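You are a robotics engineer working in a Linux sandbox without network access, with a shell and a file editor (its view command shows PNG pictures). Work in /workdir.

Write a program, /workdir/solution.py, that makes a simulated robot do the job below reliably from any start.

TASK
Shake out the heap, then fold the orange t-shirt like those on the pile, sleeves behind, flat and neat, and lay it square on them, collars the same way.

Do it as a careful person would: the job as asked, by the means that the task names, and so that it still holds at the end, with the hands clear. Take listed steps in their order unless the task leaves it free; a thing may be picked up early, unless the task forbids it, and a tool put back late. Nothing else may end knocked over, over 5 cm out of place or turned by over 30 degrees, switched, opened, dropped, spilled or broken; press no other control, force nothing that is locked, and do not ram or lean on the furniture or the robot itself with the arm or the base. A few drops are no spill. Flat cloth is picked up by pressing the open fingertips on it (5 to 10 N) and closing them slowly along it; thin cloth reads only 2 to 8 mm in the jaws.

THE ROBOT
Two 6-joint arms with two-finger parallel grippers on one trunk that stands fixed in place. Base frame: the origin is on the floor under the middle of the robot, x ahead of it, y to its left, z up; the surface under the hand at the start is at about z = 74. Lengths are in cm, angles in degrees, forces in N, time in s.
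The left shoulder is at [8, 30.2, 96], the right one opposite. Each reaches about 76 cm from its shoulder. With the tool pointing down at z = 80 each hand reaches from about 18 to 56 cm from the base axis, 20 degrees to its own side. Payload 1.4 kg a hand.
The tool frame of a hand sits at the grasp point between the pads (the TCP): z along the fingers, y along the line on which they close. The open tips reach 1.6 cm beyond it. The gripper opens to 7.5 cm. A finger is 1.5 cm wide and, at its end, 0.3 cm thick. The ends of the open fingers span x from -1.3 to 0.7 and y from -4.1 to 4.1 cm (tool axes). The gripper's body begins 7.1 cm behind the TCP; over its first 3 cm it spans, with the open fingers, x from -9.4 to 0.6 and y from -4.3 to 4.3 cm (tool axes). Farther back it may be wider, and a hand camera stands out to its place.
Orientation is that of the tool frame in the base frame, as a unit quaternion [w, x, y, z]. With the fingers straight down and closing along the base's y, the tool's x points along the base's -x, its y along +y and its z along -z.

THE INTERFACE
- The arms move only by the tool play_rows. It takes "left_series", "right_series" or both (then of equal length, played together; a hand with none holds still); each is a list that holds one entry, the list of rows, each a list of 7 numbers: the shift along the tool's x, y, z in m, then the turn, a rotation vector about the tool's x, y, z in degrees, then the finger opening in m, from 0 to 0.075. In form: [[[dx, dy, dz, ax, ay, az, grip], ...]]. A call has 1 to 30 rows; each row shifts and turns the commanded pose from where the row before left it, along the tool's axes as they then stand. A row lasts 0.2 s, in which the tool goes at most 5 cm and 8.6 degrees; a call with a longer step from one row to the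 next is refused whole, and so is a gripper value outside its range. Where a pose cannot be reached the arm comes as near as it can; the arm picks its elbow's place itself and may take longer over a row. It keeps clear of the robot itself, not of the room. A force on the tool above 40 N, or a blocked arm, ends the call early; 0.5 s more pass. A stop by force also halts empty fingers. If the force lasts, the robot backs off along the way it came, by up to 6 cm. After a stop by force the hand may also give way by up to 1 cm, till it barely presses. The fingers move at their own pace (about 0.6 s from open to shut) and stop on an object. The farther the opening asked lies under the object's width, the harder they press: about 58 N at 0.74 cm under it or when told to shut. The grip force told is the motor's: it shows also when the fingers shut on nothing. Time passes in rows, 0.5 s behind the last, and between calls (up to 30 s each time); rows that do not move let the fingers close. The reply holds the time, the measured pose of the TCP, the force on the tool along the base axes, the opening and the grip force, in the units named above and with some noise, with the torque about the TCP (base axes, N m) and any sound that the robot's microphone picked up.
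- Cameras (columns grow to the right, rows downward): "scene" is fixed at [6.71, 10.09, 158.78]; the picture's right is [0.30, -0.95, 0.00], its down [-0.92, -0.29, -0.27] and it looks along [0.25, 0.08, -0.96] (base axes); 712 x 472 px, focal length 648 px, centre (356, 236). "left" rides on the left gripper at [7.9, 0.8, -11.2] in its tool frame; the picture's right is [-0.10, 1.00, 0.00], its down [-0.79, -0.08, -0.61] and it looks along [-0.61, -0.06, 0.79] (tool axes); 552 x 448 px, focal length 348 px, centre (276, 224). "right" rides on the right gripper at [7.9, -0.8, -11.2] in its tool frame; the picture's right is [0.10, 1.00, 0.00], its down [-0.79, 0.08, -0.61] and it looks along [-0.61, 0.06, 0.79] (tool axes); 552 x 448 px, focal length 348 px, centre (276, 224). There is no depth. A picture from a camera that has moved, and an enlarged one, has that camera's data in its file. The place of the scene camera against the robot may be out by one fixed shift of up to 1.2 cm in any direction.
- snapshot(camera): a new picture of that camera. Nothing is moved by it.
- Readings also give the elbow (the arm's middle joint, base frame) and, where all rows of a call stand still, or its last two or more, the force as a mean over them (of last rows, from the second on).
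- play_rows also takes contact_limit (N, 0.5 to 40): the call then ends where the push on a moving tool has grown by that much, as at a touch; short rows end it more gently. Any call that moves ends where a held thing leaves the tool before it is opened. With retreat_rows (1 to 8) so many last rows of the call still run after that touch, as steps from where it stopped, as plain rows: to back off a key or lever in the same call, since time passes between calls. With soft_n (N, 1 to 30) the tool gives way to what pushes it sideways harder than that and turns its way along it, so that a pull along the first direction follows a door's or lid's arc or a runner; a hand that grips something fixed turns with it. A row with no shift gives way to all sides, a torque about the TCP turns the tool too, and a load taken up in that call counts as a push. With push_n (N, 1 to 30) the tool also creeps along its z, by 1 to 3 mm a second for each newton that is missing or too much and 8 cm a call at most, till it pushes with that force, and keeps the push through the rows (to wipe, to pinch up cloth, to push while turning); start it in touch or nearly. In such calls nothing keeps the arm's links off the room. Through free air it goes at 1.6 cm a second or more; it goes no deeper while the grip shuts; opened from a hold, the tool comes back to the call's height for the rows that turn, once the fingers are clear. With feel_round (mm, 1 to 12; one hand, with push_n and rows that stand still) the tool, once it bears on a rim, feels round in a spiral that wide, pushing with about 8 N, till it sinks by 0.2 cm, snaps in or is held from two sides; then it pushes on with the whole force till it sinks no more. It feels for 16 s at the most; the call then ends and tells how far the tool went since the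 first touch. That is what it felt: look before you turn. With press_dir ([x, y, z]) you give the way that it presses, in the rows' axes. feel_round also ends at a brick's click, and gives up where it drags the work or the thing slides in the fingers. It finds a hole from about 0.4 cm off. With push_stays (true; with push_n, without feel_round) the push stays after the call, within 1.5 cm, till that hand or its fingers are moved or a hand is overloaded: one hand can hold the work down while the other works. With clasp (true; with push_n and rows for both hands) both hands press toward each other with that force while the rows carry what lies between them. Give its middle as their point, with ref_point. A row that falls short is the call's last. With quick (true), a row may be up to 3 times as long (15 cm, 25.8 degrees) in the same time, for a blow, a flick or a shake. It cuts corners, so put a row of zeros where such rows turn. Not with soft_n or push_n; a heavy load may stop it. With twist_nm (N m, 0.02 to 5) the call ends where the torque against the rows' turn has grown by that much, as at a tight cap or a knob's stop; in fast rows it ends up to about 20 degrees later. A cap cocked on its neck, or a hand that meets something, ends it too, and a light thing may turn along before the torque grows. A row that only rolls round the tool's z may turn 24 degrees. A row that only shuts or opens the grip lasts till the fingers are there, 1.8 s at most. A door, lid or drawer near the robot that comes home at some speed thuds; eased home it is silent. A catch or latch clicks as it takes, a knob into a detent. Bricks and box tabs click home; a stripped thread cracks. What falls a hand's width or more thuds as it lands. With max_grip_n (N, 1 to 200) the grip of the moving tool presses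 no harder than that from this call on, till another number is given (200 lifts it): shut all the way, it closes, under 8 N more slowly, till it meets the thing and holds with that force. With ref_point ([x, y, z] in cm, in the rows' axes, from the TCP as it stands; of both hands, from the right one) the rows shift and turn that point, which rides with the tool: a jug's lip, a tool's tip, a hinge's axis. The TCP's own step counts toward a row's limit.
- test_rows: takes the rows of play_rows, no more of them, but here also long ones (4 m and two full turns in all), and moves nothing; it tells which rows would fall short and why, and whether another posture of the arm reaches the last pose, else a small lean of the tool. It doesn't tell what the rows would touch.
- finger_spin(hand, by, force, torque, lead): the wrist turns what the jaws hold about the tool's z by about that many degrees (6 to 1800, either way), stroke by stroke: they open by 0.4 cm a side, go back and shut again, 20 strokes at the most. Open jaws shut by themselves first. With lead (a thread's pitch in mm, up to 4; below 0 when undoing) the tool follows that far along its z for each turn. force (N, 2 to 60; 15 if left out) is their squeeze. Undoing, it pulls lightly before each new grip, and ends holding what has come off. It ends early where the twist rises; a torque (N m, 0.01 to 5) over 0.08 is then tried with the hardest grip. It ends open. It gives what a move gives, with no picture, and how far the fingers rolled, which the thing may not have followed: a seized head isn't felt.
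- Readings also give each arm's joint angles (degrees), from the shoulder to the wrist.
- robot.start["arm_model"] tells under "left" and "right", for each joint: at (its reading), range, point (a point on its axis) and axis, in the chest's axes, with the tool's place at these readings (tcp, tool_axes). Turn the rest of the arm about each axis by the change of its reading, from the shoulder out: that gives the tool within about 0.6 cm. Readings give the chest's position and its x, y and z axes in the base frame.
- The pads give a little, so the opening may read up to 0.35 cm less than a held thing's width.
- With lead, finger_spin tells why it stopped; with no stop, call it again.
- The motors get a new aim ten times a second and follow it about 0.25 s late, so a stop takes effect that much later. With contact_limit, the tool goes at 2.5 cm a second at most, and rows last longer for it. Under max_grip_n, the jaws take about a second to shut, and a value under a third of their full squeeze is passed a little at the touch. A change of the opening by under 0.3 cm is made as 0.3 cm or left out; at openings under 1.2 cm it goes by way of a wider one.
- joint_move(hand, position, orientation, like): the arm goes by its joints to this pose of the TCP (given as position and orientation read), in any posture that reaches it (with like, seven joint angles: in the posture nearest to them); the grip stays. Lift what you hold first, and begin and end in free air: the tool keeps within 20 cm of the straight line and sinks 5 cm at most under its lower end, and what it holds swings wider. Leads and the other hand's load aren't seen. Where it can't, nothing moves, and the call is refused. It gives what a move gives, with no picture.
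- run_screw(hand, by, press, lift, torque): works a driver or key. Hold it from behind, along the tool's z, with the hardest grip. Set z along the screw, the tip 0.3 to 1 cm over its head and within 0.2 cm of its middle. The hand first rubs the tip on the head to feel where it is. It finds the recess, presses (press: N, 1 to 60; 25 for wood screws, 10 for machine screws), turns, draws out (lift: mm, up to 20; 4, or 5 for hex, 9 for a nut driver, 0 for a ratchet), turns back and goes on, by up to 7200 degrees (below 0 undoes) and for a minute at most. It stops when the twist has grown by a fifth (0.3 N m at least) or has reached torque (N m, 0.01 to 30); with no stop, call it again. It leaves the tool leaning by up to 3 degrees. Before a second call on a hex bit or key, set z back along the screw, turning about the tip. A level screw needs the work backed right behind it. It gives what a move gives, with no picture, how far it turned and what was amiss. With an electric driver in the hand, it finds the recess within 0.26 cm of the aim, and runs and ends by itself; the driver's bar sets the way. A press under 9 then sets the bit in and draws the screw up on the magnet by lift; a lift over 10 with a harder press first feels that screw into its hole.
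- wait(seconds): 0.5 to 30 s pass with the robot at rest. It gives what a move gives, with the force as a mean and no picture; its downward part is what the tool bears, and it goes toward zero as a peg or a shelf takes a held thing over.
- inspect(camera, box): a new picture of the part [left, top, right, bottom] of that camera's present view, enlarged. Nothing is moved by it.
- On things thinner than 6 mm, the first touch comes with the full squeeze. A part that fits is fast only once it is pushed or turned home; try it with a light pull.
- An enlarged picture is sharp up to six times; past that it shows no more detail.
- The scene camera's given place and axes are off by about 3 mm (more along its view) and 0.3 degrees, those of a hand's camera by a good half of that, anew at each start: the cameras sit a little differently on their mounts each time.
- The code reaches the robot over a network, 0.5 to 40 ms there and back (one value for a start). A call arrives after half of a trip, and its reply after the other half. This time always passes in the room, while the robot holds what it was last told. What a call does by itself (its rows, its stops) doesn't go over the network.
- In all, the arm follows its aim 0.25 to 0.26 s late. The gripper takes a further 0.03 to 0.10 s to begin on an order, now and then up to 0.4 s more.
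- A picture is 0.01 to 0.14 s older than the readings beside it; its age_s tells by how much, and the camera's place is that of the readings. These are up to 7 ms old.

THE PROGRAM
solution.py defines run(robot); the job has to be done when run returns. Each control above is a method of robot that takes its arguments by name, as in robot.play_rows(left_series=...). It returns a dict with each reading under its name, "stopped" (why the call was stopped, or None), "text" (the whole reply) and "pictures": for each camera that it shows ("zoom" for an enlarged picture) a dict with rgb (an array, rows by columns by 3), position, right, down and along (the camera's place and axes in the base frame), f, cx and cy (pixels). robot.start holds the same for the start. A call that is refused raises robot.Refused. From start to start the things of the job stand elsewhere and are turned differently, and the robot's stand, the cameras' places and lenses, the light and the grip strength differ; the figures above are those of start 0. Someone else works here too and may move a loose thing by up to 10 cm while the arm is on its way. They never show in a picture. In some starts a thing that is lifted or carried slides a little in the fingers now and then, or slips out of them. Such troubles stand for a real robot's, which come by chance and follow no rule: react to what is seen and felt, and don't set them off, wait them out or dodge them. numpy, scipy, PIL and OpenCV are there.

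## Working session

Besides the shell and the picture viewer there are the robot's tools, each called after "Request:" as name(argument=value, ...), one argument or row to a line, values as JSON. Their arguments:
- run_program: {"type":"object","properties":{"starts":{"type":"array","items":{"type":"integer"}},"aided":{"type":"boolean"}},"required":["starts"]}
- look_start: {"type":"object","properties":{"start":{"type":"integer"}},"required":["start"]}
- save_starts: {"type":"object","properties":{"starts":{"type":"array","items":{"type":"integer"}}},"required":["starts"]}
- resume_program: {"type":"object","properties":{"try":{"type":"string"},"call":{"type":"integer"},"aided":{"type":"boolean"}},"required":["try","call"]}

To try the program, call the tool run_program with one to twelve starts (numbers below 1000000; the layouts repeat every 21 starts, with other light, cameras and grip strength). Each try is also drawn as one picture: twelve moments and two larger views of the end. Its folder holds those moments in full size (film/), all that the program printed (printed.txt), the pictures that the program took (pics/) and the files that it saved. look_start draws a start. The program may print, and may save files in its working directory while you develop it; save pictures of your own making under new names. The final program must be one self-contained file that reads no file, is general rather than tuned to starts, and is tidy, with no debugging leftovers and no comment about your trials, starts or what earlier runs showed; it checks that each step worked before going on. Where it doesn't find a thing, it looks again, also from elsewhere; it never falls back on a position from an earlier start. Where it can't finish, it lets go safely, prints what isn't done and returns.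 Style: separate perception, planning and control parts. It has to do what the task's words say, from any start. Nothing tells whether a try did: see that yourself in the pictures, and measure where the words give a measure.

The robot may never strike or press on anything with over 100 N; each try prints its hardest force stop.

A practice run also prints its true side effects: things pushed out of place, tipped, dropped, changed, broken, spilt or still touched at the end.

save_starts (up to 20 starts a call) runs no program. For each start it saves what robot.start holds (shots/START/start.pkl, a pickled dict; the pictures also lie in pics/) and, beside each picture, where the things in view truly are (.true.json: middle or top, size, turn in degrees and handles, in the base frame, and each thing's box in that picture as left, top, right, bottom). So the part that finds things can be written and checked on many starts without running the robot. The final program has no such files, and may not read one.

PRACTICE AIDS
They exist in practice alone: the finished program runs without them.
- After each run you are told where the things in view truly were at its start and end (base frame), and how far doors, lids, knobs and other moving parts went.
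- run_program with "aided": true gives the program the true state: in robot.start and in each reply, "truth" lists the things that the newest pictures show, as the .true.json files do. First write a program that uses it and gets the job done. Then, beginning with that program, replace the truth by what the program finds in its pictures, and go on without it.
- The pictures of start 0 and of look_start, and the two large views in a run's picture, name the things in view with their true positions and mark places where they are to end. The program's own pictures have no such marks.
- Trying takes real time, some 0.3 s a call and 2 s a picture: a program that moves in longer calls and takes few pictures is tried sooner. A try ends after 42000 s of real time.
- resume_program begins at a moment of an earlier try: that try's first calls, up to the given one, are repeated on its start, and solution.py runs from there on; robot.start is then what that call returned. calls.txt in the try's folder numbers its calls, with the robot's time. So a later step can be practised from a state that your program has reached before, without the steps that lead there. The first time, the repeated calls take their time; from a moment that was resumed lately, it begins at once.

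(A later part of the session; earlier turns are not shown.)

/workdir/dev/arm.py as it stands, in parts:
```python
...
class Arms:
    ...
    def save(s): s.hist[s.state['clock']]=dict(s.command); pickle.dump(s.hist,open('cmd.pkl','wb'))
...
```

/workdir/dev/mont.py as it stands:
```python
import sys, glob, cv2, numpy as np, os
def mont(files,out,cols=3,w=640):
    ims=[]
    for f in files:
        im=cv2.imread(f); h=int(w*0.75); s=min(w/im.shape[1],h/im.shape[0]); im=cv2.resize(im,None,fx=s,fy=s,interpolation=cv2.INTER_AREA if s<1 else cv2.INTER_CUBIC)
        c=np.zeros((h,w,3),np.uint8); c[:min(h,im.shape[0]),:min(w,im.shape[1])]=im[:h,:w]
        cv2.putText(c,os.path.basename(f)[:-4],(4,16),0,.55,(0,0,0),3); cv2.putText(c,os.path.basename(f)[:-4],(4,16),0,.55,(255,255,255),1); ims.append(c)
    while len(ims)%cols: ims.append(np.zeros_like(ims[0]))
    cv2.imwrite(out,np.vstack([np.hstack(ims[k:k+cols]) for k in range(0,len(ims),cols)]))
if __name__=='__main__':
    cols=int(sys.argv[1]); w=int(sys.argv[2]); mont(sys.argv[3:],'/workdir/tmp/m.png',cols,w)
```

```bash
cd /workdir && ls && cat solution.py && cat dev/arm.py
```

```text
dev
pics
runs
shots
solution.py
start0
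tmp
import sys; sys.path.insert(0,'/workdir/dev')
from arm import *
import arm
L,R=LEFT,RIGHT
def run(robot):
    try: go(robot)
    except SystemExit as e: log('ABORT',e)
def pair(pts,half,yc): return {a:[(x,yc+SIGN[a]*half,z) for x,z in pts] for a in SIDES}
def go(robot):
    b=Arms(robot); b.restore('011_start13'); resync(b); yc=14
    arm.VIEW={L:(vec(26,48,110),72),R:(vec(28,-22,110),72)}
    carry(b,pair([(44,90),(46,130)],34.5,yc),'lift')
    carry(b,pair([(54,128),(52,121),(28,97),(27,90)],34.5,yc),'lay',speed=3.5)
    retreat(b); t=shirt(b)
    hl,hr=sorted(t['own_corners'][:2],key=lambda c:-c[1])
    grab(b,{L:(hl[0]-1,hl[1]-1,90),R:(hr[0]-1,hr[1]+1,90)})
    carry(b,pair([(50,90),(36,120),(22,141)],21,yc),'lift2',stay=2); shirt(b)
    carry(b,pair([(34,133),(50,116),(66,96),(68,86)],21,yc),'lay2',speed=3.5)
    retreat(b); t=look(b)
    n=np.array(t['neck']); x0=n[0]; yc=(n[1]+2*yc)/3
    sl,sr=sorted(t['own_corners'][2:],key=lambda c:-c[1])
    grab(b,{L:(sl[0],sl[1]-.5,90),R:(sr[0],sr[1]+.5,90)})
    carry(b,{a:[(s[0],s[1],80),(x0+12,yc+SIGN[a]*34,79)] for a,s in ((L,sl),(R,sr))},'sleeves out',keep=True,speed=3); t=shirt(b)
    for a in SIDES:
        carry(b,{a:[(x0+12.5,yc+SIGN[a]*(13.7+18.5*np.cos(th)),77.5+14*np.sin(th)) for th in np.linspace(0,np.pi,7)[1:]]},'fold',keep=True,speed=4)
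        retreat(b,[a])
    t=look(b); n=np.array(t['neck'])
    grab(b,{a:(n[0]+2.5,n[1]+SIGN[a]*10.5,0) for a in SIDES},opening=.05)
    carry(b,pair([(30,90),(42,120),(52,141)],10,yc),'lift3',stay=3); shirt(b); b.snap(L); b.snap(R)
    carry(b,pair([(53,137),(26,111)],10,yc),'lay3',speed=3.5); shirt(b)
    carry(b,pair([(28,106),(59,78)],10,yc),'lay4',speed=3.5)
    retreat(b); t=look(b)
import time, pickle, builtins, os
import numpy as np
from scipy.spatial.transform import Rotation
np.set_printoptions(suppress=True)
def log(*a):
    with open('log.txt','a') as f: builtins.print(*a,file=f)

# ---------------------------------------------------------------- geometry
LEFT, RIGHT = "left", "right"
SIDES = (LEFT, RIGHT)
SIGN = {LEFT: 1.0, RIGHT: -1.0}
TABLE = 74.0
OPEN = 0.075
TIP = 1.6
UP = np.array([0.0, 0.0, 1.0])
JOINT_RANGE = np.array([[-148, 173], [-88, 118], [2, 175], [-88, 88], [2, 178], [-118, 118]], float)
UPPER_ARM, FOREARM, WRIST_LINK = 26.4, np.hypot(24.5, 6.0), 7.4
FOREARM_BEND = np.degrees(np.arctan2(6.0, 24.5))
WRIST_TO_TCP = np.array([4.4, 0.0, 16.63])
LEVEL_TOOL = np.array([[0, 0, 1], [0, 1, 0], [-1, 0, 0]], float)
HAND_HULL = np.array([[7.9, 0, -11.2, 3.2], [0, 3.8, 1, 1], [0, -3.8, 1, 1], [-1, 3.8, -7, 1.8], [-1, -3.8, -7, 1.8],
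                      [-8, 3.5, -8, 1.8], [-8, -3.5, -8, 1.8], [-4.4, 0, -14, 3.8]])

def vec(*values):
    return np.array(values, float)

def wrap(angle):
    return (angle + 180) % 360 - 180

def unit(v):
    return v / np.maximum(np.linalg.norm(v, axis=-1, keepdims=True), 1e-9)

def bearing(v):
    return np.degrees(np.arctan2(v[..., 1], v[..., 0]))

def towards(angle):
    return vec(np.cos(np.radians(angle)), np.sin(np.radians(angle)))

def turn(axis, angle):
    a = np.radians(np.asarray(angle, float))
    i, j = (axis + 1) % 3, (axis + 2) % 3
    m = np.zeros(a.shape + (3, 3))
    m[..., axis, axis] = 1
    m[..., i, i] = m[..., j, j] = np.cos(a)
    m[..., j, i], m[..., i, j] = np.sin(a), -np.sin(a)
    return m

def angle_between(a, b):
    return np.degrees(np.arccos(np.clip(((a * b).sum((-1, -2)) - 1) / 2, -1, 1)))

def tool_frame(yaw, pitch, roll=0.0):
    return turn(2, yaw) @ turn(1, pitch) @ LEVEL_TOOL @ turn(2, roll)

def shoulder(side):
    return vec(6.0, 30.0 * SIGN[side], 96.0)

def radial_frame(side, point, pitch, roll=0.0):
    return tool_frame(bearing(np.asarray(point)[..., :2] - shoulder(side)[:2]), pitch, roll)

def arm_chain(side, q):
    s = -SIGN[side]
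    yaw = turn(2, s * q[..., 0])
    root = shoulder(side) + yaw @ vec(2, 0, 0)
    elbow = root + yaw @ turn(1, q[..., 1]) @ vec(0, 0, UPPER_ARM)
    wrist = elbow + yaw @ turn(1, q[..., 1] + q[..., 2] - 90) @ vec(24.5, 0, 6)
    link = yaw @ turn(1, q[..., 1] + q[..., 2] + q[..., 3] - 90)
    hand = wrist + link @ vec(WRIST_LINK, 0, 0)
    frame = link @ turn(2, -s * (q[..., 4] - 90)) @ turn(0, s * q[..., 5]) @ LEVEL_TOOL
    return np.stack([root, elbow, wrist, hand, hand + frame @ WRIST_TO_TCP], -2), frame

def solve_arm(side, point, frame):
    s = -SIGN[side]
    hand = point - frame @ WRIST_TO_TCP - shoulder(side)
    yaw = bearing(hand)
    m = turn(2, -yaw) @ frame @ LEVEL_TOOL.T
    pitch = np.degrees(np.arctan2(-m[..., 2, 0], m[..., 0, 0]))
    swing = np.degrees(np.arcsin(np.clip(m[..., 1, 0], -1, 1)))
    m = turn(2, -swing) @ turn(1, -pitch) @ m
    roll = np.degrees(np.arctan2(m[..., 2, 1], m[..., 1, 1]))
    out = np.hypot(hand[..., 0], hand[..., 1]) - 2 - WRIST_LINK * np.cos(np.radians(pitch))
    high = hand[..., 2] + WRIST_LINK * np.sin(np.radians(pitch))
    span = np.maximum(np.hypot(out, high), 1e-6)
    lift = np.degrees(np.arccos(np.clip((UPPER_ARM ** 2 + span ** 2 - FOREARM ** 2) / (2 * UPPER_ARM * span), -1, 1)))
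    inner = np.degrees(np.arccos(np.clip((UPPER_ARM ** 2 + FOREARM ** 2 - span ** 2) / (2 * UPPER_ARM * FOREARM), -1, 1)))
    q2, q3 = np.degrees(np.arctan2(out, high)) - lift, 180 - inner + FOREARM_BEND
    q = np.stack([s * yaw, q2, q3, wrap(pitch - (q2 + q3 - 90)), 90 - s * swing, s * roll], -1)
    return q, UPPER_ARM + FOREARM - span

def margins(side, point, frame):
    q, slack = solve_arm(side, point, frame)
    hull = point[..., None, :] + HAND_HULL[:, :3] @ np.swapaxes(frame, -1, -2)
    radius = HAND_HULL[:, 3]
    beyond = np.abs(hull - vec(0, 0, 80.5)) - vec(16.5, 45, 2.5)
    plate = np.linalg.norm(np.maximum(beyond, 0), axis=-1) + np.minimum(beyond.max(-1), 0) - radius
    off = hull - shoulder(side)
    off[..., 2] = np.maximum(off[..., 2] - 2, 0)
    post = np.linalg.norm(off, axis=-1) - radius - 6.5
    chain, _ = arm_chain(side, q)
    root, bone = chain[..., :1, :], chain[..., 1:2, :] - chain[..., :1, :]
    along = np.clip(((hull - root) * bone).sum(-1, keepdims=True) / UPPER_ARM ** 2, 0, 1)
    upper = np.linalg.norm(hull - root - along * bone, axis=-1) - radius - 4.5
    table = (hull[..., 2] - radius - TABLE)[..., [0, 3, 4, 5, 6, 7]] + vec(0.8, 0, 0, 0, 0, 0)
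    gaps = np.stack([slack - 0.7, plate.min(-1) - 0.5, post.min(-1) - 0.5, upper.min(-1) - 0.5, table.min(-1) - 0.3], -1)
    return np.concatenate([np.minimum(q - JOINT_RANGE[:, 0], JOINT_RANGE[:, 1] - q) - 4, 3 * gaps], -1)

def reachable(side, point, frame):
    return margins(side, point, frame).min(-1) > -0.5

def fit_frames(side, points, frames):
    nudges = np.stack([turn(axis, 1.0) for axis in range(3)])
    for _ in range(30):
        now = margins(side, points, frames)
        short = np.maximum(-now, 0)
        if short.max() < 0.2:
            break
        slope = margins(side, points[:, None], nudges @ frames[:, None]) - now[:, None]
        slope = np.clip(slope, -4, 4) * (short > 0)[:, None]
        step = np.linalg.solve(slope @ np.swapaxes(slope, 1, 2) + 0.01 * np.eye(3), slope @ short[..., None])[..., 0]
        step *= np.minimum(1, 8 / np.maximum(np.linalg.norm(step, axis=1, keepdims=True), 1e-9))
        frames = Rotation.from_rotvec(step, degrees=True).as_matrix() @ frames
    return frames

def fit_frame(side, point, frame):
    return fit_frames(side, np.asarray(point, float)[None], frame[None])[0]

def pinch_frame(side, spot, closing, slack=90, height=TABLE):
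    heading = bearing(np.asarray(spot)[:2] - shoulder(side)[:2])
    twist, flip, pitch = (g.ravel() for g in np.meshgrid(np.arange(-slack, slack + 1, 5), (90, -90), np.arange(45, 116, 5)))
    yaw = closing + twist + flip
    frames = tool_frame(yaw, pitch)
    points = vec(spot[0], spot[1], height) - frames[:, :, 2] * TIP
    good = reachable(side, points - UP, frames) & reachable(side, points + 5 * UP, frames)
    cost = np.abs(twist) + 0.6 * np.abs(pitch - 90) + 0.1 * np.abs(wrap(yaw - heading)) + 1e6 * ~good
    return frames[cost.argmin()] if good.any() else None

# ---------------------------------------------------------------- control
class Path:
    STEPS = 24
    def __init__(self, side, point, frame, grip):
        self.side = side
        self.points, self.frames, self.grips, self.dwell = point[None], frame[None], vec(grip), vec(0)
    def _extend(self, points, frames, grip, dwell=0.0, fit=True):
        grips = np.full(self.STEPS, self.grips[-1] if grip is None else grip)
        self.points = np.concatenate([self.points, points])
        self.frames = np.concatenate([self.frames, fit_frames(self.side, points, frames) if fit else frames])
        self.grips = np.concatenate([self.grips, grips])
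        self.dwell = np.concatenate([self.dwell, np.full(self.STEPS, dwell / self.STEPS)])
        return self
    @property
    def end(self): return self.points[-1]
    def line(self, point, frame=None, grip=None, rows=0):
        point = np.asarray(point, float)
        part = np.linspace(0, 1, self.STEPS + 1)[1:, None]
        start = self.frames[-1]
        frame = fit_frame(self.side, point, start if frame is None else frame)
        spin = Rotation.from_matrix(start.T @ frame).as_rotvec()
        return self._extend(self.end + part * (point - self.end), start @ Rotation.from_rotvec(part * spin).as_matrix(), grip, rows)
    def swing(self, point, frame, grip=None):
        point = np.asarray(point, float)
        part = np.linspace(0, 1, self.STEPS + 1)[1:, None]
        first, _ = solve_arm(self.side, self.end, self.frames[-1])
        last, _ = solve_arm(self.side, point, fit_frame(self.side, point, frame))
        chain, frames = arm_chain(self.side, first + part * (last - first))
        return self._extend(chain[:, -1] + (1 - part) * (self.end - arm_chain(self.side, first)[0][-1]), frames, grip)
    def shift(self, step, rows=0, grip=None):
        part = np.linspace(0, 1, self.STEPS + 1)[1:, None]
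        return self._extend(self.end + part * step, np.repeat(self.frames[-1:], self.STEPS, 0), grip, rows, False)
    def stay(self, rows, grip=None):
        return self.shift(0.11 * rows * UP, rows, grip)

class Arms:
    def __init__(self, robot):
        self.robot, self.state = robot, robot.start
        self.command = {side: (*self.pose(side), OPEN) for side in SIDES}
        self.t=time.time(); self.hist={}
    def pose(self, side):
        w, x, y, z = self.state[side + "_orientation"]
        return np.array(self.state[side + "_position"]), Rotation.from_quat([x, y, z, w]).as_matrix()
    def gap(self, side):
        return self.state[side + "_finger_gap"]
    def path(self, side):
        return Path(side, *self.command[side])
    def follow(self, *paths, speed=4.6, tag='', **options):
        count = max(len(p.points) for p in paths)
        effort = np.zeros(count)
        for p in paths:
            steps = np.maximum(np.linalg.norm(np.diff(p.points, axis=0), axis=1) / speed,
                               angle_between(p.frames[1:], p.frames[:-1]) / (23 if options.get('quick') else 8))
            effort[1:len(p.points)] = np.maximum(effort[1:len(p.points)], np.maximum(steps, p.dwell[1:]))
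        clock = np.cumsum(effort + 1e-6)
        rows = max(1, int(np.ceil(clock[-1] - 0.02)))
        at = np.interp(np.linspace(clock[0], clock[-1], rows + 1)[1:], clock, np.arange(count))
        poses = {}
        for p in paths:
            index = np.minimum(at, len(p.points) - 1)
            low = np.minimum(index.astype(int), len(p.points) - 2)
            part = (index - low)[:, None]
            spin = Rotation.from_matrix(np.swapaxes(p.frames[low], 1, 2) @ p.frames[low + 1]).as_rotvec()
            poses[p.side] = list(zip(p.points[low] + part * (p.points[low + 1] - p.points[low]),
                                     p.frames[low] @ Rotation.from_rotvec(part * spin).as_matrix(),
                                     p.grips[np.round(index).astype(int)]))
        return self.play(poses, tag, **options)
    def play(self, poses, tag='', **options):
        for first in range(0, len(next(iter(poses.values()))), 30):
            series = {}
            for side, steps in poses.items():
                rows = []
                for point, frame, grip in steps[first:first + 30]:
                    before, axes, _ = self.command[side]
                    m=margins(side,point,frame)
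                    if m.min()<-3.5 and point[2]>76: log('WARN reach',tag,side,np.round(point,1),m.argmin(),round(m.min(),1))
                    rows.append([*map(float, axes.T @ (point - before) / 100),
                                 *map(float, Rotation.from_matrix(axes.T @ frame).as_rotvec(degrees=True)), round(float(grip), 4)])
                    self.command[side] = (point, frame, grip)
                series[side + "_series"] = [rows]
            self.state = self.robot.play_rows(**series, **options); self.note(tag,poses)
            short = self.state["stopped"] or "out of reach" in self.state["text"]
            if short:
                for side in poses:
                    self.command[side] = (*self.pose(side), self.command[side][2])
            self.save()
            if short: return False
        return True
    # dev
    def note(s,tag,sides=SIDES):
        r=s.state; out=f"[{tag}] real {time.time()-s.t:.0f} clock {r['clock']}"
        for a in sides:
            p,R=s.pose(a); out+=f" | {a[0]} {np.round(p,1)} e{np.round(p-s.command[a][0],1)} {angle_between(R,s.command[a][1]):.0f}d F{r[a+'_wrist_force']} gap {s.gap(a)}"
        for l in r['text'].split('\n'):
            if l and not (l.startswith(('left_','right_','chest','clock')) or 'joints allow' in l): out+='\n    ! '+l
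        for t in r.get('truth') or []:
            if t['name']=='orange t-shirt': out+=f"\n    T {t['own_corners']} neck {t['neck']} open {t['lies_open']}"
        log(out); s.t=time.time()
    def save(s): s.hist[s.state['clock']]=dict(s.command); pickle.dump(s.hist,open('cmd.pkl','wb'))
    def restore(s,run):
        h=pickle.load(open(f'/workdir/runs/{run}/cmd.pkl','rb')); k=min(h,key=lambda c:abs(c-s.state['clock'])); log('restore',k,s.state['clock']); s.command=dict(h[k]); s.hist={c:v for c,v in h.items() if c<=k}
    def snap(s,cam): return s.robot.snapshot(camera=cam)['pictures'][cam]

def ticket(n):
    for k in range(n):
        try: os.close(os.open(f'/workdir/tmp/tk/{k}',os.O_CREAT|os.O_EXCL)); return k
        except FileExistsError: pass
    return 0
def shirt(b):
    for cam in ('scene','left','right'):
        for t in b.robot.snapshot(camera=cam).get('truth') or []:
            if t['name']=='orange t-shirt': log('    TT',{k:t[k] for k in ('own_corners','neck','corners','top_z','lies_open')}); return t
VIEW={LEFT:(vec(30,42,110),70),RIGHT:(vec(33,-16,110),68)}
def retreat(b,sides=SIDES,g=0.03,up=8):
    ps=[]
    for a in sides:
        p,pt=VIEW[a]; P=b.path(a).stay(2,g); P.line(P.end+up*UP); ps.append(P.swing(p,radial_frame(a,p,pt),OPEN))
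    b.follow(*ps,tag='retreat') or must(b.follow(*[b.path(a).swing(VIEW[a][0],radial_frame(a,*VIEW[a]),OPEN) for a in sides],tag='retreat2'))
def look(b):
    t=shirt(b); b.snap(LEFT); b.snap(RIGHT); return t
def resync(b,sides=SIDES):
    for a in sides: b.command[a]=(*b.pose(a),b.command[a][2])
def must(ok):
    if not ok: raise SystemExit('move cut short')
def pinch(b,targets,opening=0.04,depth=2.4,height=TABLE):
    tip={a:vec(xy[0],xy[1],height)-R[:,2]*TIP for a,(xy,R) in targets.items()}
    must(b.follow(*[b.path(a).swing(tip[a]+9*UP,targets[a][1],opening).line(tip[a]+2.5*UP,targets[a][1]) for a in targets],tag='hover'))
    fix={a:(tip[a]-b.pose(a)[0])*[.7,.7,0] for a in targets}
    if not b.follow(*[b.path(a).shift(fix[a]-1.2*UP,1).shift(-(depth+1.3)*UP,3).stay(1).stay(2,0) for a in targets],tag='pinch'):
        must(b.follow(*[b.path(a).shift(-depth*UP,2,opening).stay(2,0) for a in targets],tag='pinch2'))
def grab(b,pts,slack=90,**kw):
    tg={a:(p[:2],pinch_frame(a,p[:2],p[2],slack)) for a,p in pts.items()}
    for a,v in tg.items():
        if v[1] is None: log('NO FRAME',a,v[0])
    tg={a:v for a,v in tg.items() if v[1] is not None}
    if tg: pinch(b,tg,**kw)
    return tg
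def hang_pitch(z): return np.interp(z,[90,105,120,135,150],[90,70,45,10,-20])
def carry(b,ways,tag,keep=False,stay=0,**kw):
    "ways: side -> list of points; keep: keep the orientation, else turn with the arm"
    ps=[]
    for a,pts in ways.items():
        P=b.path(a); p0,R0,_=b.command[a]
        P.shift(max(0,77-p0[2])*UP); roll=solve_arm(a,p0,R0)[0][5]*-SIGN[a]
        for p in pts:
            p=np.array(p,float); P.line(p,R0 if keep else radial_frame(a,p,hang_pitch(p[2]),roll))
        ps.append(P.stay(stay) if stay else P)
    must(b.follow(*ps,tag=tag,**kw))
```

Request:
resume_program(
  try="011_start13",
  call=29,
  aided=true,
)

```text
start 13: the program ran to its end; ended at 105 s after 25 calls; force stops 0; side effects: shirt board was pushed out of place; picture: runs/015_start13/film.png
truly, at the start (base frame, cm): orange t-shirt middle [31.6, 22.6, 78.6], its own corners (two of the hem, then the upper outer ends) [[21.8, 26.9, 74.2], [25.0, 25.0, 74.1], [22.0, 18.7, 77.0], [22.1, 20.0, 74.4]], the middle of its top edge [37.4, 20.5, 81.9], 12% lying open; folded orange t-shirt middle [43.3, -32.0, 77.9], turned -79.0 degrees; folded orange t-shirt middle [42.6, -31.5, 76.0], turned -82.0 degrees; shirt board middle [43.1, -31.8, 74.5], turned -81.0 degrees
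truly, at the end (base frame, cm): orange t-shirt middle [56.4, 8.6, 75.6], its own corners (two of the hem, then the upper outer ends) [[72.4, 36.9, 74.5], [67.4, -7.1, 75.0], [49.5, 10.1, 76.1], [49.2, 6.4, 74.9]], the middle of its top edge [35.4, 7.1, 74.2], 40% lying open; shirt board middle [44.0, -37.3, 74.5], turned -85.0 degrees; folded orange t-shirt middle [43.1, -39.8, 76.0], turned -90.0 degrees; folded orange t-shirt middle [43.7, -40.6, 77.9], turned -88.0 degrees
```

```bash
cd /workdir && cat runs/015_start13/log.txt | cut -c1-420; ls runs/015_start13/pics runs/015_start13/film
```

```text
restore 51.6 51.6
[lift] real 31 clock 54.5 | l [ 46.4  48.5 128.4] e[ 0.4 -0.  -1.6] 4d F[-3.5, -1.3, -5.5] gap 0.23 | r [ 45.7 -19.7 128.8] e[-0.3  0.8 -1.2] 3d F[-0.3, 0.5, -0.3] gap 0.19
    T [[46.6, 39.1, 78.3], [47.5, -7.3, 76.8], [47.2, -19.6, 125.5], [47.4, 49.6, 128.0]] neck [47.1, 15.3, 113.2] open 0.14
[lay] real 29 clock 58.4 | l [26.9 48.  90.2] e[-0.1 -0.5  0.2] 3d F[0.9, -1.2, 0.5] gap 0.23 | r [ 27.2 -21.1  90.2] e[ 0.2 -0.6  0.2] 1d F[0.5, -0.2, 1.0] gap 0.19
    T [[54.8, 40.1, 74.5], [50.0, -5.8, 74.1], [26.4, -21.9, 88.0], [26.2, 48.4, 87.7]] neck [26.5, 13.1, 75.8] open 0.54
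[retreat] real 14 clock 60.6 | l [ 26.8  49.  109.4] e[ 0.8  1.  -0.6] 3d F[0.4, -2.4, -0.8] gap 7.49 | r [ 28.3 -21.9 109.3] e[ 0.3  0.1 -0.7] 2d F[-1.8, 1.3, -1.6] gap 7.49
    T [[54.8, 40.3, 74.7], [49.7, -5.8, 74.1], [26.6, -17.1, 74.1], [26.6, 49.2, 75.1]] neck [27.7, 15.2, 74.2] open 0.56
    TT {'own_corners': [[54.8, 40.3, 74.7], [49.7, -5.8, 74.1], [26.6, -17.1, 74.1], [26.6, 49.2, 75.1]], 'neck': [27.7, 15.2, 74.2], 'corners': [[26.3, -17.9, 74.1], [58.2, -7.7, 74.6], [57.8, 38.8, 74.6], [25.9, 50.0, 77.1]], 'top_z': 78.8, 'lies_open': 0.56}
[hover] real 3 clock 63.3 | l [53.  39.6 78.4] e[-0.6  0.4  0.3] 2d F[0.2, -0.9, 0.2] gap 3.99 | r [48.6 -6.1 78.3] e[-0.  -1.3  0.2] 3d F[0.2, 0.6, 0.2] gap 3.97
    T [[54.8, 40.3, 74.7], [49.7, -5.8, 74.1], [26.6, -17.1, 74.1], [26.6, 49.2, 75.1]] neck [27.7, 15.2, 74.2] open 0.56
[pinch] real 17 clock 65.2 | l [54.2 39.2 75.8] e[0.1 0.1 2.2] 1d F[-0.8, -0.1, 8.9] gap 0.17 | r [49.  -4.5 75.8] e[ 0.4 -0.6  2.3] 2d F[3.2, 2.2, 10.0] gap 0.25
    T [[54.8, 39.2, 74.4], [50.1, -6.1, 74.1], [26.6, -17.1, 74.1], [26.6, 49.2, 75.1]] neck [27.7, 15.2, 74.2] open 0.55
[lift2] real 32 clock 69.8 | l [ 22.8  35.9 140.9] e[ 0.8  0.9 -0.3] 2d F[0.1, -2.1, -3.0] gap 0.17 | r [ 21.9  -6.  138.5] e[-0.1  1.  -2.7] 6d F[1.3, -1.7, -5.8] gap 0.23
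    T [[22.5, 35.7, 142.9], [27.6, -4.8, 124.5], [21.3, -8.9, 98.7], [21.2, 32.7, 87.9]] neck [23.4, 3.0, 84.0] open 0.14
    TT {'own_corners': [[22.5, 35.7, 142.9], [27.6, -4.9, 124.5], [21.4, -9.0, 98.8], [21.3, 32.7, 87.8]], 'neck': [23.3, 3.0, 84.0], 'corners': [[16.2, -7.0, 98.5], [27.6, -4.9, 124.5], [24.1, 35.9, 141.2], [15.7, 31.8, 88.5]], 'top_z': 144.6, 'lies_open': 0.14}
[lay2] real 34 clock 74.7 | l [67.  35.2 84.7] e[-1.   0.2 -1.3] 4d F[-10.4, -0.7, -0.6] gap 0.17 | r [67.6 -7.8 85.5] e[-0.5 -0.8 -0.5] 2d F[-10.3, -2.9, -1.7] gap 0.23
    T [[68.3, 35.0, 83.9], [67.3, -7.4, 75.1], [44.9, -7.9, 74.1], [40.8, 31.3, 74.1]] neck [36.2, -1.3, 74.2] open 0.45
[retreat] real 12 clock 78.2 | l [ 27.2  49.  110.2] e[1.2 1.  0.2] 3d F[1.9, 0.2, 2.2] gap 7.47 | r [ 28.9 -22.2 110.2] e[ 0.9 -0.2  0.2] 3d F[1.7, -0.2, 2.1] gap 7.49
    T [[72.4, 36.9, 74.5], [67.4, -7.0, 75.0], [44.9, -7.9, 74.1], [40.8, 31.3, 74.1]] neck [36.2, -1.3, 74.2] open 0.48
    TT {'own_corners': [[72.4, 36.9, 74.5], [67.4, -7.0, 75.0], [44.9, -7.9, 74.1], [40.8, 31.3, 74.1]], 'neck': [36.2, -1.3, 74.2], 'corners': [[37.4, -8.8, 74.2], [73.9, -11.8, 77.5], [72.4, 36.9, 74.5], [35.5, 29.4, 74.9]], 'top_z': 80.5, 'lies_open': 0.48}
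[hover] real 4 clock 80.8 | l [39.6 31.5 78.5] e[-1.2  0.7  0.4] 3d F[0.4, 1.0, 1.8] gap 3.97 | r [45.2 -8.9 78.5] e[ 0.2 -1.5  0.4] 3d F[0.8, -0.3, 1.1] gap 3.97
    T [[72.4, 36.9, 74.5], [67.4, -7.0, 75.0], [44.9, -7.9, 74.1], [40.9, 31.3, 74.1]] neck [36.2, -1.3, 74.2] open 0.49
[pinch] real 19 clock 82.8 | l [40.6 30.4 75.8] e[-1.1  0.   2.3] 3d F[-3.9, 0.2, 14.6] gap 0.46 | r [45.3 -7.3 75.6] e[ 0.6 -0.9  2.1] 2d F[-3.3, -1.2, 9.9] gap 0.27
    T [[72.4, 36.9, 74.5], [67.4, -7.0, 75.0], [45.4, -8.2, 74.0], [41.3, 30.3, 74.0]] neck [36.2, -1.3, 74.2] open 0.48
[sleeves out] real 25 clock 85.2 | l [48.  41.7 78.8] e[-0.2 -1.2 -0.2] 2d F[-7.9, -4.9, 0.6] gap 0.4 | r [ 48.  -25.1  78.1] e[-0.2  0.  -0.9] 1d F[0.1, 2.9, -1.4] gap 0.27
    T [[72.5, 36.9, 74.5], [67.4, -6.9, 74.8], [47.9, -24.7, 75.9], [48.3, 41.9, 76.1]] neck [36.4, 9.1, 74.2] open 0.58
    TT {'own_corners': [[72.5, 36.9, 74.5], [67.4, -6.9, 74.8], [47.9, -24.7, 75.9], [48.3, 41.9, 76.1]], 'neck': [36.4, 9.1, 74.2], 'corners': [[45.9, -25.1, 76.8], [74.0, -12.2, 76.9], [72.5, 36.9, 74.5], [45.2, 41.3, 77.3]], 'top_z': 79.6, 'lies_open': 0.58}
[fold] real 34 clock 88.3 | l [47.5  4.6 77.9] e[-1.2  0.5  0.4] 2d F[0.7, -0.5, 0.9] gap 0.4
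    T [[72.4, 36.9, 74.5], [67.4, -7.1, 75.0], [48.0, -25.1, 75.9], [47.9, 4.7, 75.6]] neck [35.2, 7.1, 74.2] open 0.51
[retreat] real 37 clock 92.5 | l [ 26.9  48.9 110. ] e[0.9 0.9 0. ] 0d F[1.1, 0.6, 2.9] gap 7.49
    T [[72.4, 36.9, 74.5], [67.4, -7.1, 75.1], [48.0, -25.3, 75.9], [48.4, 5.1, 75.5]] neck [35.2, 7.1, 74.2] open 0.51
[fold] real 62 clock 97.8 | r [48.6 12.2 77.6] e[-0.1 -1.5  0.1] 3d F[-8.9, -8.3, 3.4] gap 0.27
    T [[72.4, 36.9, 74.5], [67.4, -7.0, 75.0], [49.4, 10.7, 74.9], [49.0, 6.7, 74.8]] neck [35.3, 7.2, 74.2] open 0.4
[retreat] real 22 clock 101.3 | r [ 28.6 -21.8 110.2] e[0.6 0.2 0.2] 2d F[1.1, 1.0, 4.4] gap 7.5
    T [[72.4, 36.9, 74.5], [67.4, -7.1, 75.0], [49.5, 10.1, 76.1], [49.2, 6.4, 74.9]] neck [35.4, 7.1, 74.2] open 0.4
    TT {'own_corners': [[72.4, 36.9, 74.5], [67.4, -7.1, 75.0], [49.5, 10.1, 76.1], [49.2, 6.4, 74.9]], 'neck': [35.4, 7.1, 74.2], 'corners': [[36.0, -4.7, 75.6], [74.0, -12.1, 76.7], [72.4, 36.9, 74.5], [36.4, 20.6, 75.2]], 'top_z': 79.8, 'lies_open': 0.4}
[hover] real 4 clock 105.3 | l [37.6 18.8 84.6] e[-0.3  1.2  6.5] 3d F[1.0, 0.4, 2.8] gap 4.98 | r [38.1 -4.8 82.5] e[ 0.2 -1.3  4.4] 2d F[0.4, 0.5, 1.6] gap 5.0
    ! left hand out of reach, approached as far as the arm can: row 17 (row 17: the arm would meet the other arm; short by 1.7 cm and 3.0 degrees)
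    T [[72.4, 36.9, 74.5], [67.4, -7.1, 75.0], [49.5, 10.1, 76.1], [49.2, 6.4, 74.9]] neck [35.4, 7.1, 74.2] open 0.4
ABORT move cut short
runs/015_start13/film:
00_50s.png
01_58s.png
02_61s.png
03_70s.png
04_70s.png
05_78s.png
06_85s.png
07_85s.png
08_92s.png
09_98s.png
10_101s.png
11_105s.png

runs/015_start13/pics:
045_scene.json
045_scene.png
050_scene.json
050_scene.png
054_scene.json
054_scene.png
055_left.json
055_left.png
056_right.json
056_right.png
061_scene.json
061_scene.png
068_scene.json
068_scene.png
069_left.json
069_left.png
070_right.json
070_right.png
```

View /workdir/runs/015_start13/film.png

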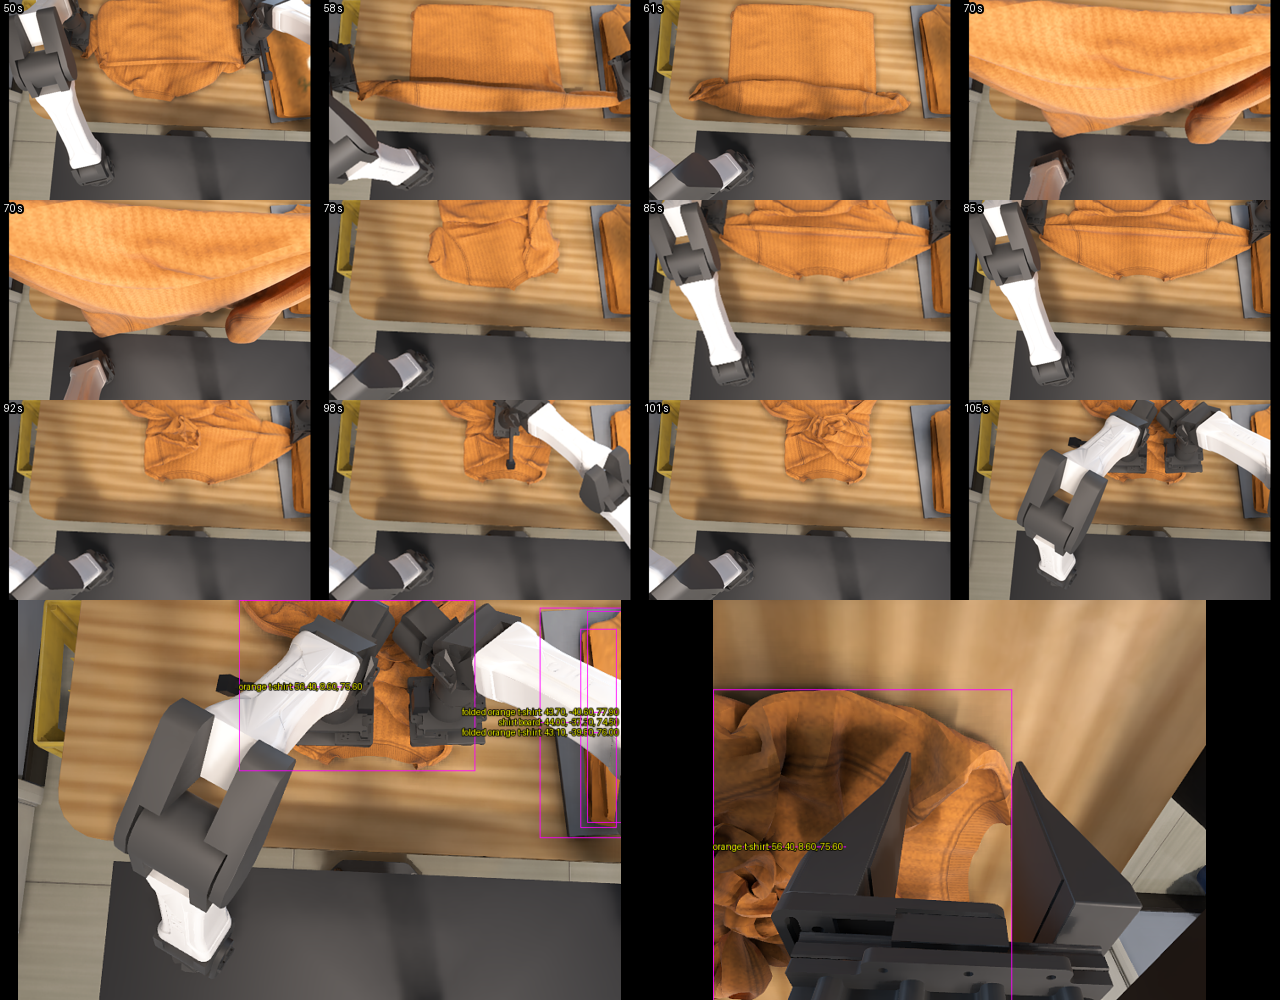

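```bash
cd /workdir && python3 dev/mont.py 3 560 runs/015_start13/pics/045_scene.png runs/015_start13/pics/055_left.png runs/015_start13/pics/056_right.png runs/015_start13/pics/061_scene.png runs/015_start13/pics/069_left.png runs/015_start13/pics/070_right.png
```

```text
(no output)
```

View /workdir/tmp/m.png

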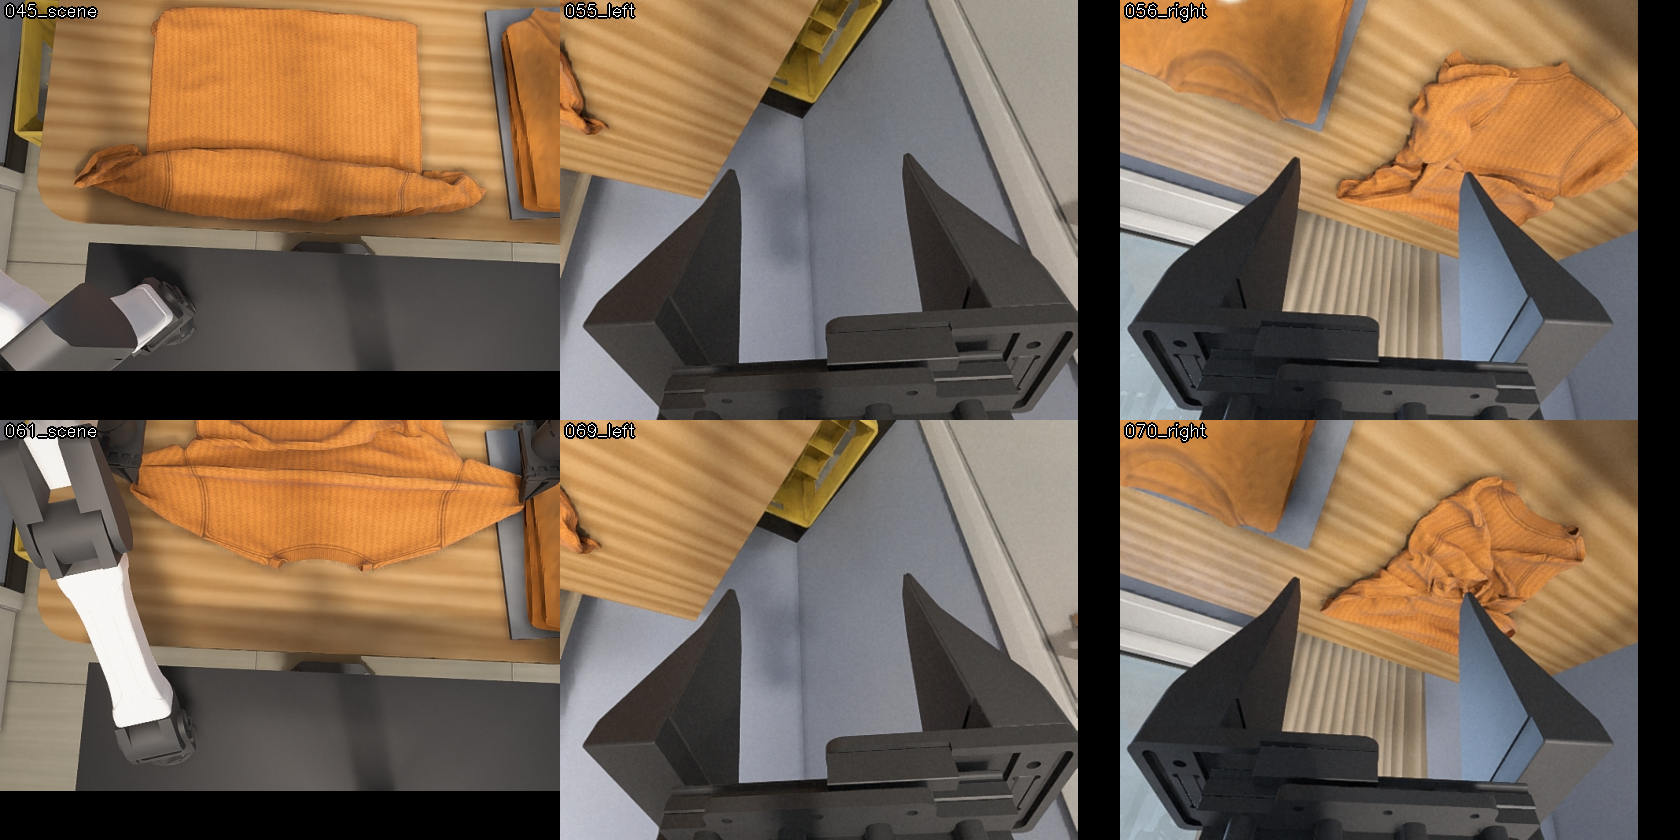

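View /workdir/start0/pics/000_scene.png

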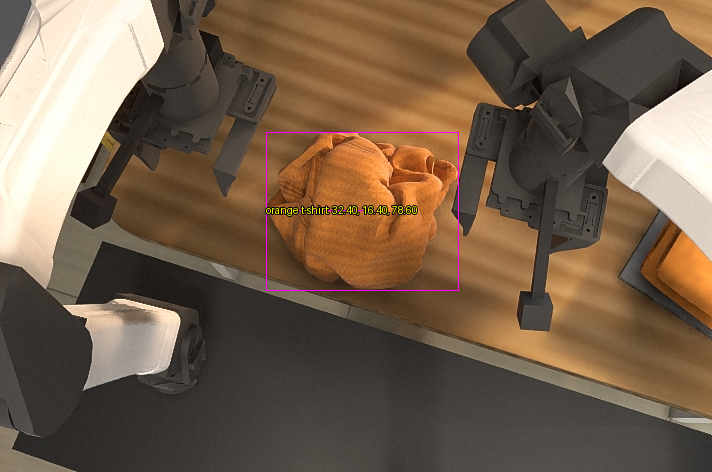

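```bash
cd /workdir && cat tmp/rect.py | head -40; cat runs/015_start13/calls.txt | cut -c1-150 | sed -n 25,70p; python3 -c "
from PIL import Image
a=Image.open('runs/015_start13/pics/045_scene.png').convert('RGB').crop((150,0,640,300)).resize((1470,900),Image.LANCZOS); a.save('tmp/m.png')"
```

```text
import pickle, numpy as np, cv2
def topview(p, z=74.0, x0=-10,x1=100,y0=-85,y1=75,s=4):
    xs=x1-(np.arange(int((x1-x0)*s))+.5)/s; ys=y1-(np.arange(int((y1-y0)*s))+.5)/s
    X,Y=np.meshgrid(xs,ys,indexing='ij')
    P=np.stack([X,Y,np.full_like(X,z)],-1)-np.array(p['position'])
    d=P@np.array(p['along']); d=np.where(d>1,d,np.nan)
    u=p['cx']+p['f']*(P@np.array(p['right']))/d; v=p['cy']+p['f']*(P@np.array(p['down']))/d
    u=np.nan_to_num(u,nan=-10); v=np.nan_to_num(v,nan=-10)
    im=cv2.remap(np.ascontiguousarray(p['rgb']),(u-.5).astype('f4'),(v-.5).astype('f4'),cv2.INTER_LINEAR)
    return im
def grid(im,x0=-10,x1=100,y0=-85,y1=75,s=4,step=10):
    im=im.copy()
    for x in range(int(np.ceil(x0/step)*step),int(x1)+1,step):
        r=int((x1-x)*s); cv2.line(im,(0,r),(12,r),(0,255,255),1); cv2.putText(im,str(x),(14,r+4),0,.35,(0,255,255),1)
        for y in range(int(np.ceil(y0/step)*step),int(y1)+1,step):
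            c=int((y1-y)*s); cv2.circle(im,(c,r),1,(0,255,255),-1)
    for y in range(int(np.ceil(y0/step)*step),int(y1)+1,step):
        c=int((y1-y)*s); cv2.putText(im,str(y),(c-8,im.shape[0]-4),0,.35,(0,255,255),1)
    return im
if __name__=='__main__':
    for name,rng in (('a',[3,8,10,12,14,24,31,38,39]),):
        ims=[]
        for i in rng:
            d=pickle.load(open(f'shots/{i}/start.pkl','rb'))
            im=grid(topview(d['pictures']['scene'])); cv2.putText(im,str(i),(60,30),0,1,(255,255,255),2); ims.append(im)
        M=np.vstack([np.hstack(ims[k:k+3]) for k in range(0,9,3)])
        cv2.imwrite(f'tmp/r_{name}.png',M[...,::-1])
25 42.7 s snapshot
26 45.0 s play_rows
27 45.8 s play_rows
28 49.7 s play_rows
29 51.6 s play_rows
30 54.5 s play_rows
31 58.4 s play_rows
32 60.6 s play_rows
33 60.6 s snapshot
34 63.3 s play_rows
35 65.2 s play_rows
36 69.8 s play_rows
37 69.8 s snapshot
38 74.7 s play_rows
39 78.2 s play_rows
40 78.3 s snapshot
41 78.3 s snapshot
42 78.3 s snapshot
43 80.8 s play_rows
44 82.8 s play_rows
45 85.2 s play_rows
46 85.2 s snapshot
47 88.3 s play_rows
48 92.5 s play_rows
49 97.8 s play_rows
50 101.3 s play_rows
51 101.3 s snapshot
52 101.3 s snapshot
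53 101.3 s snapshot
54 105.3 s play_rows
```

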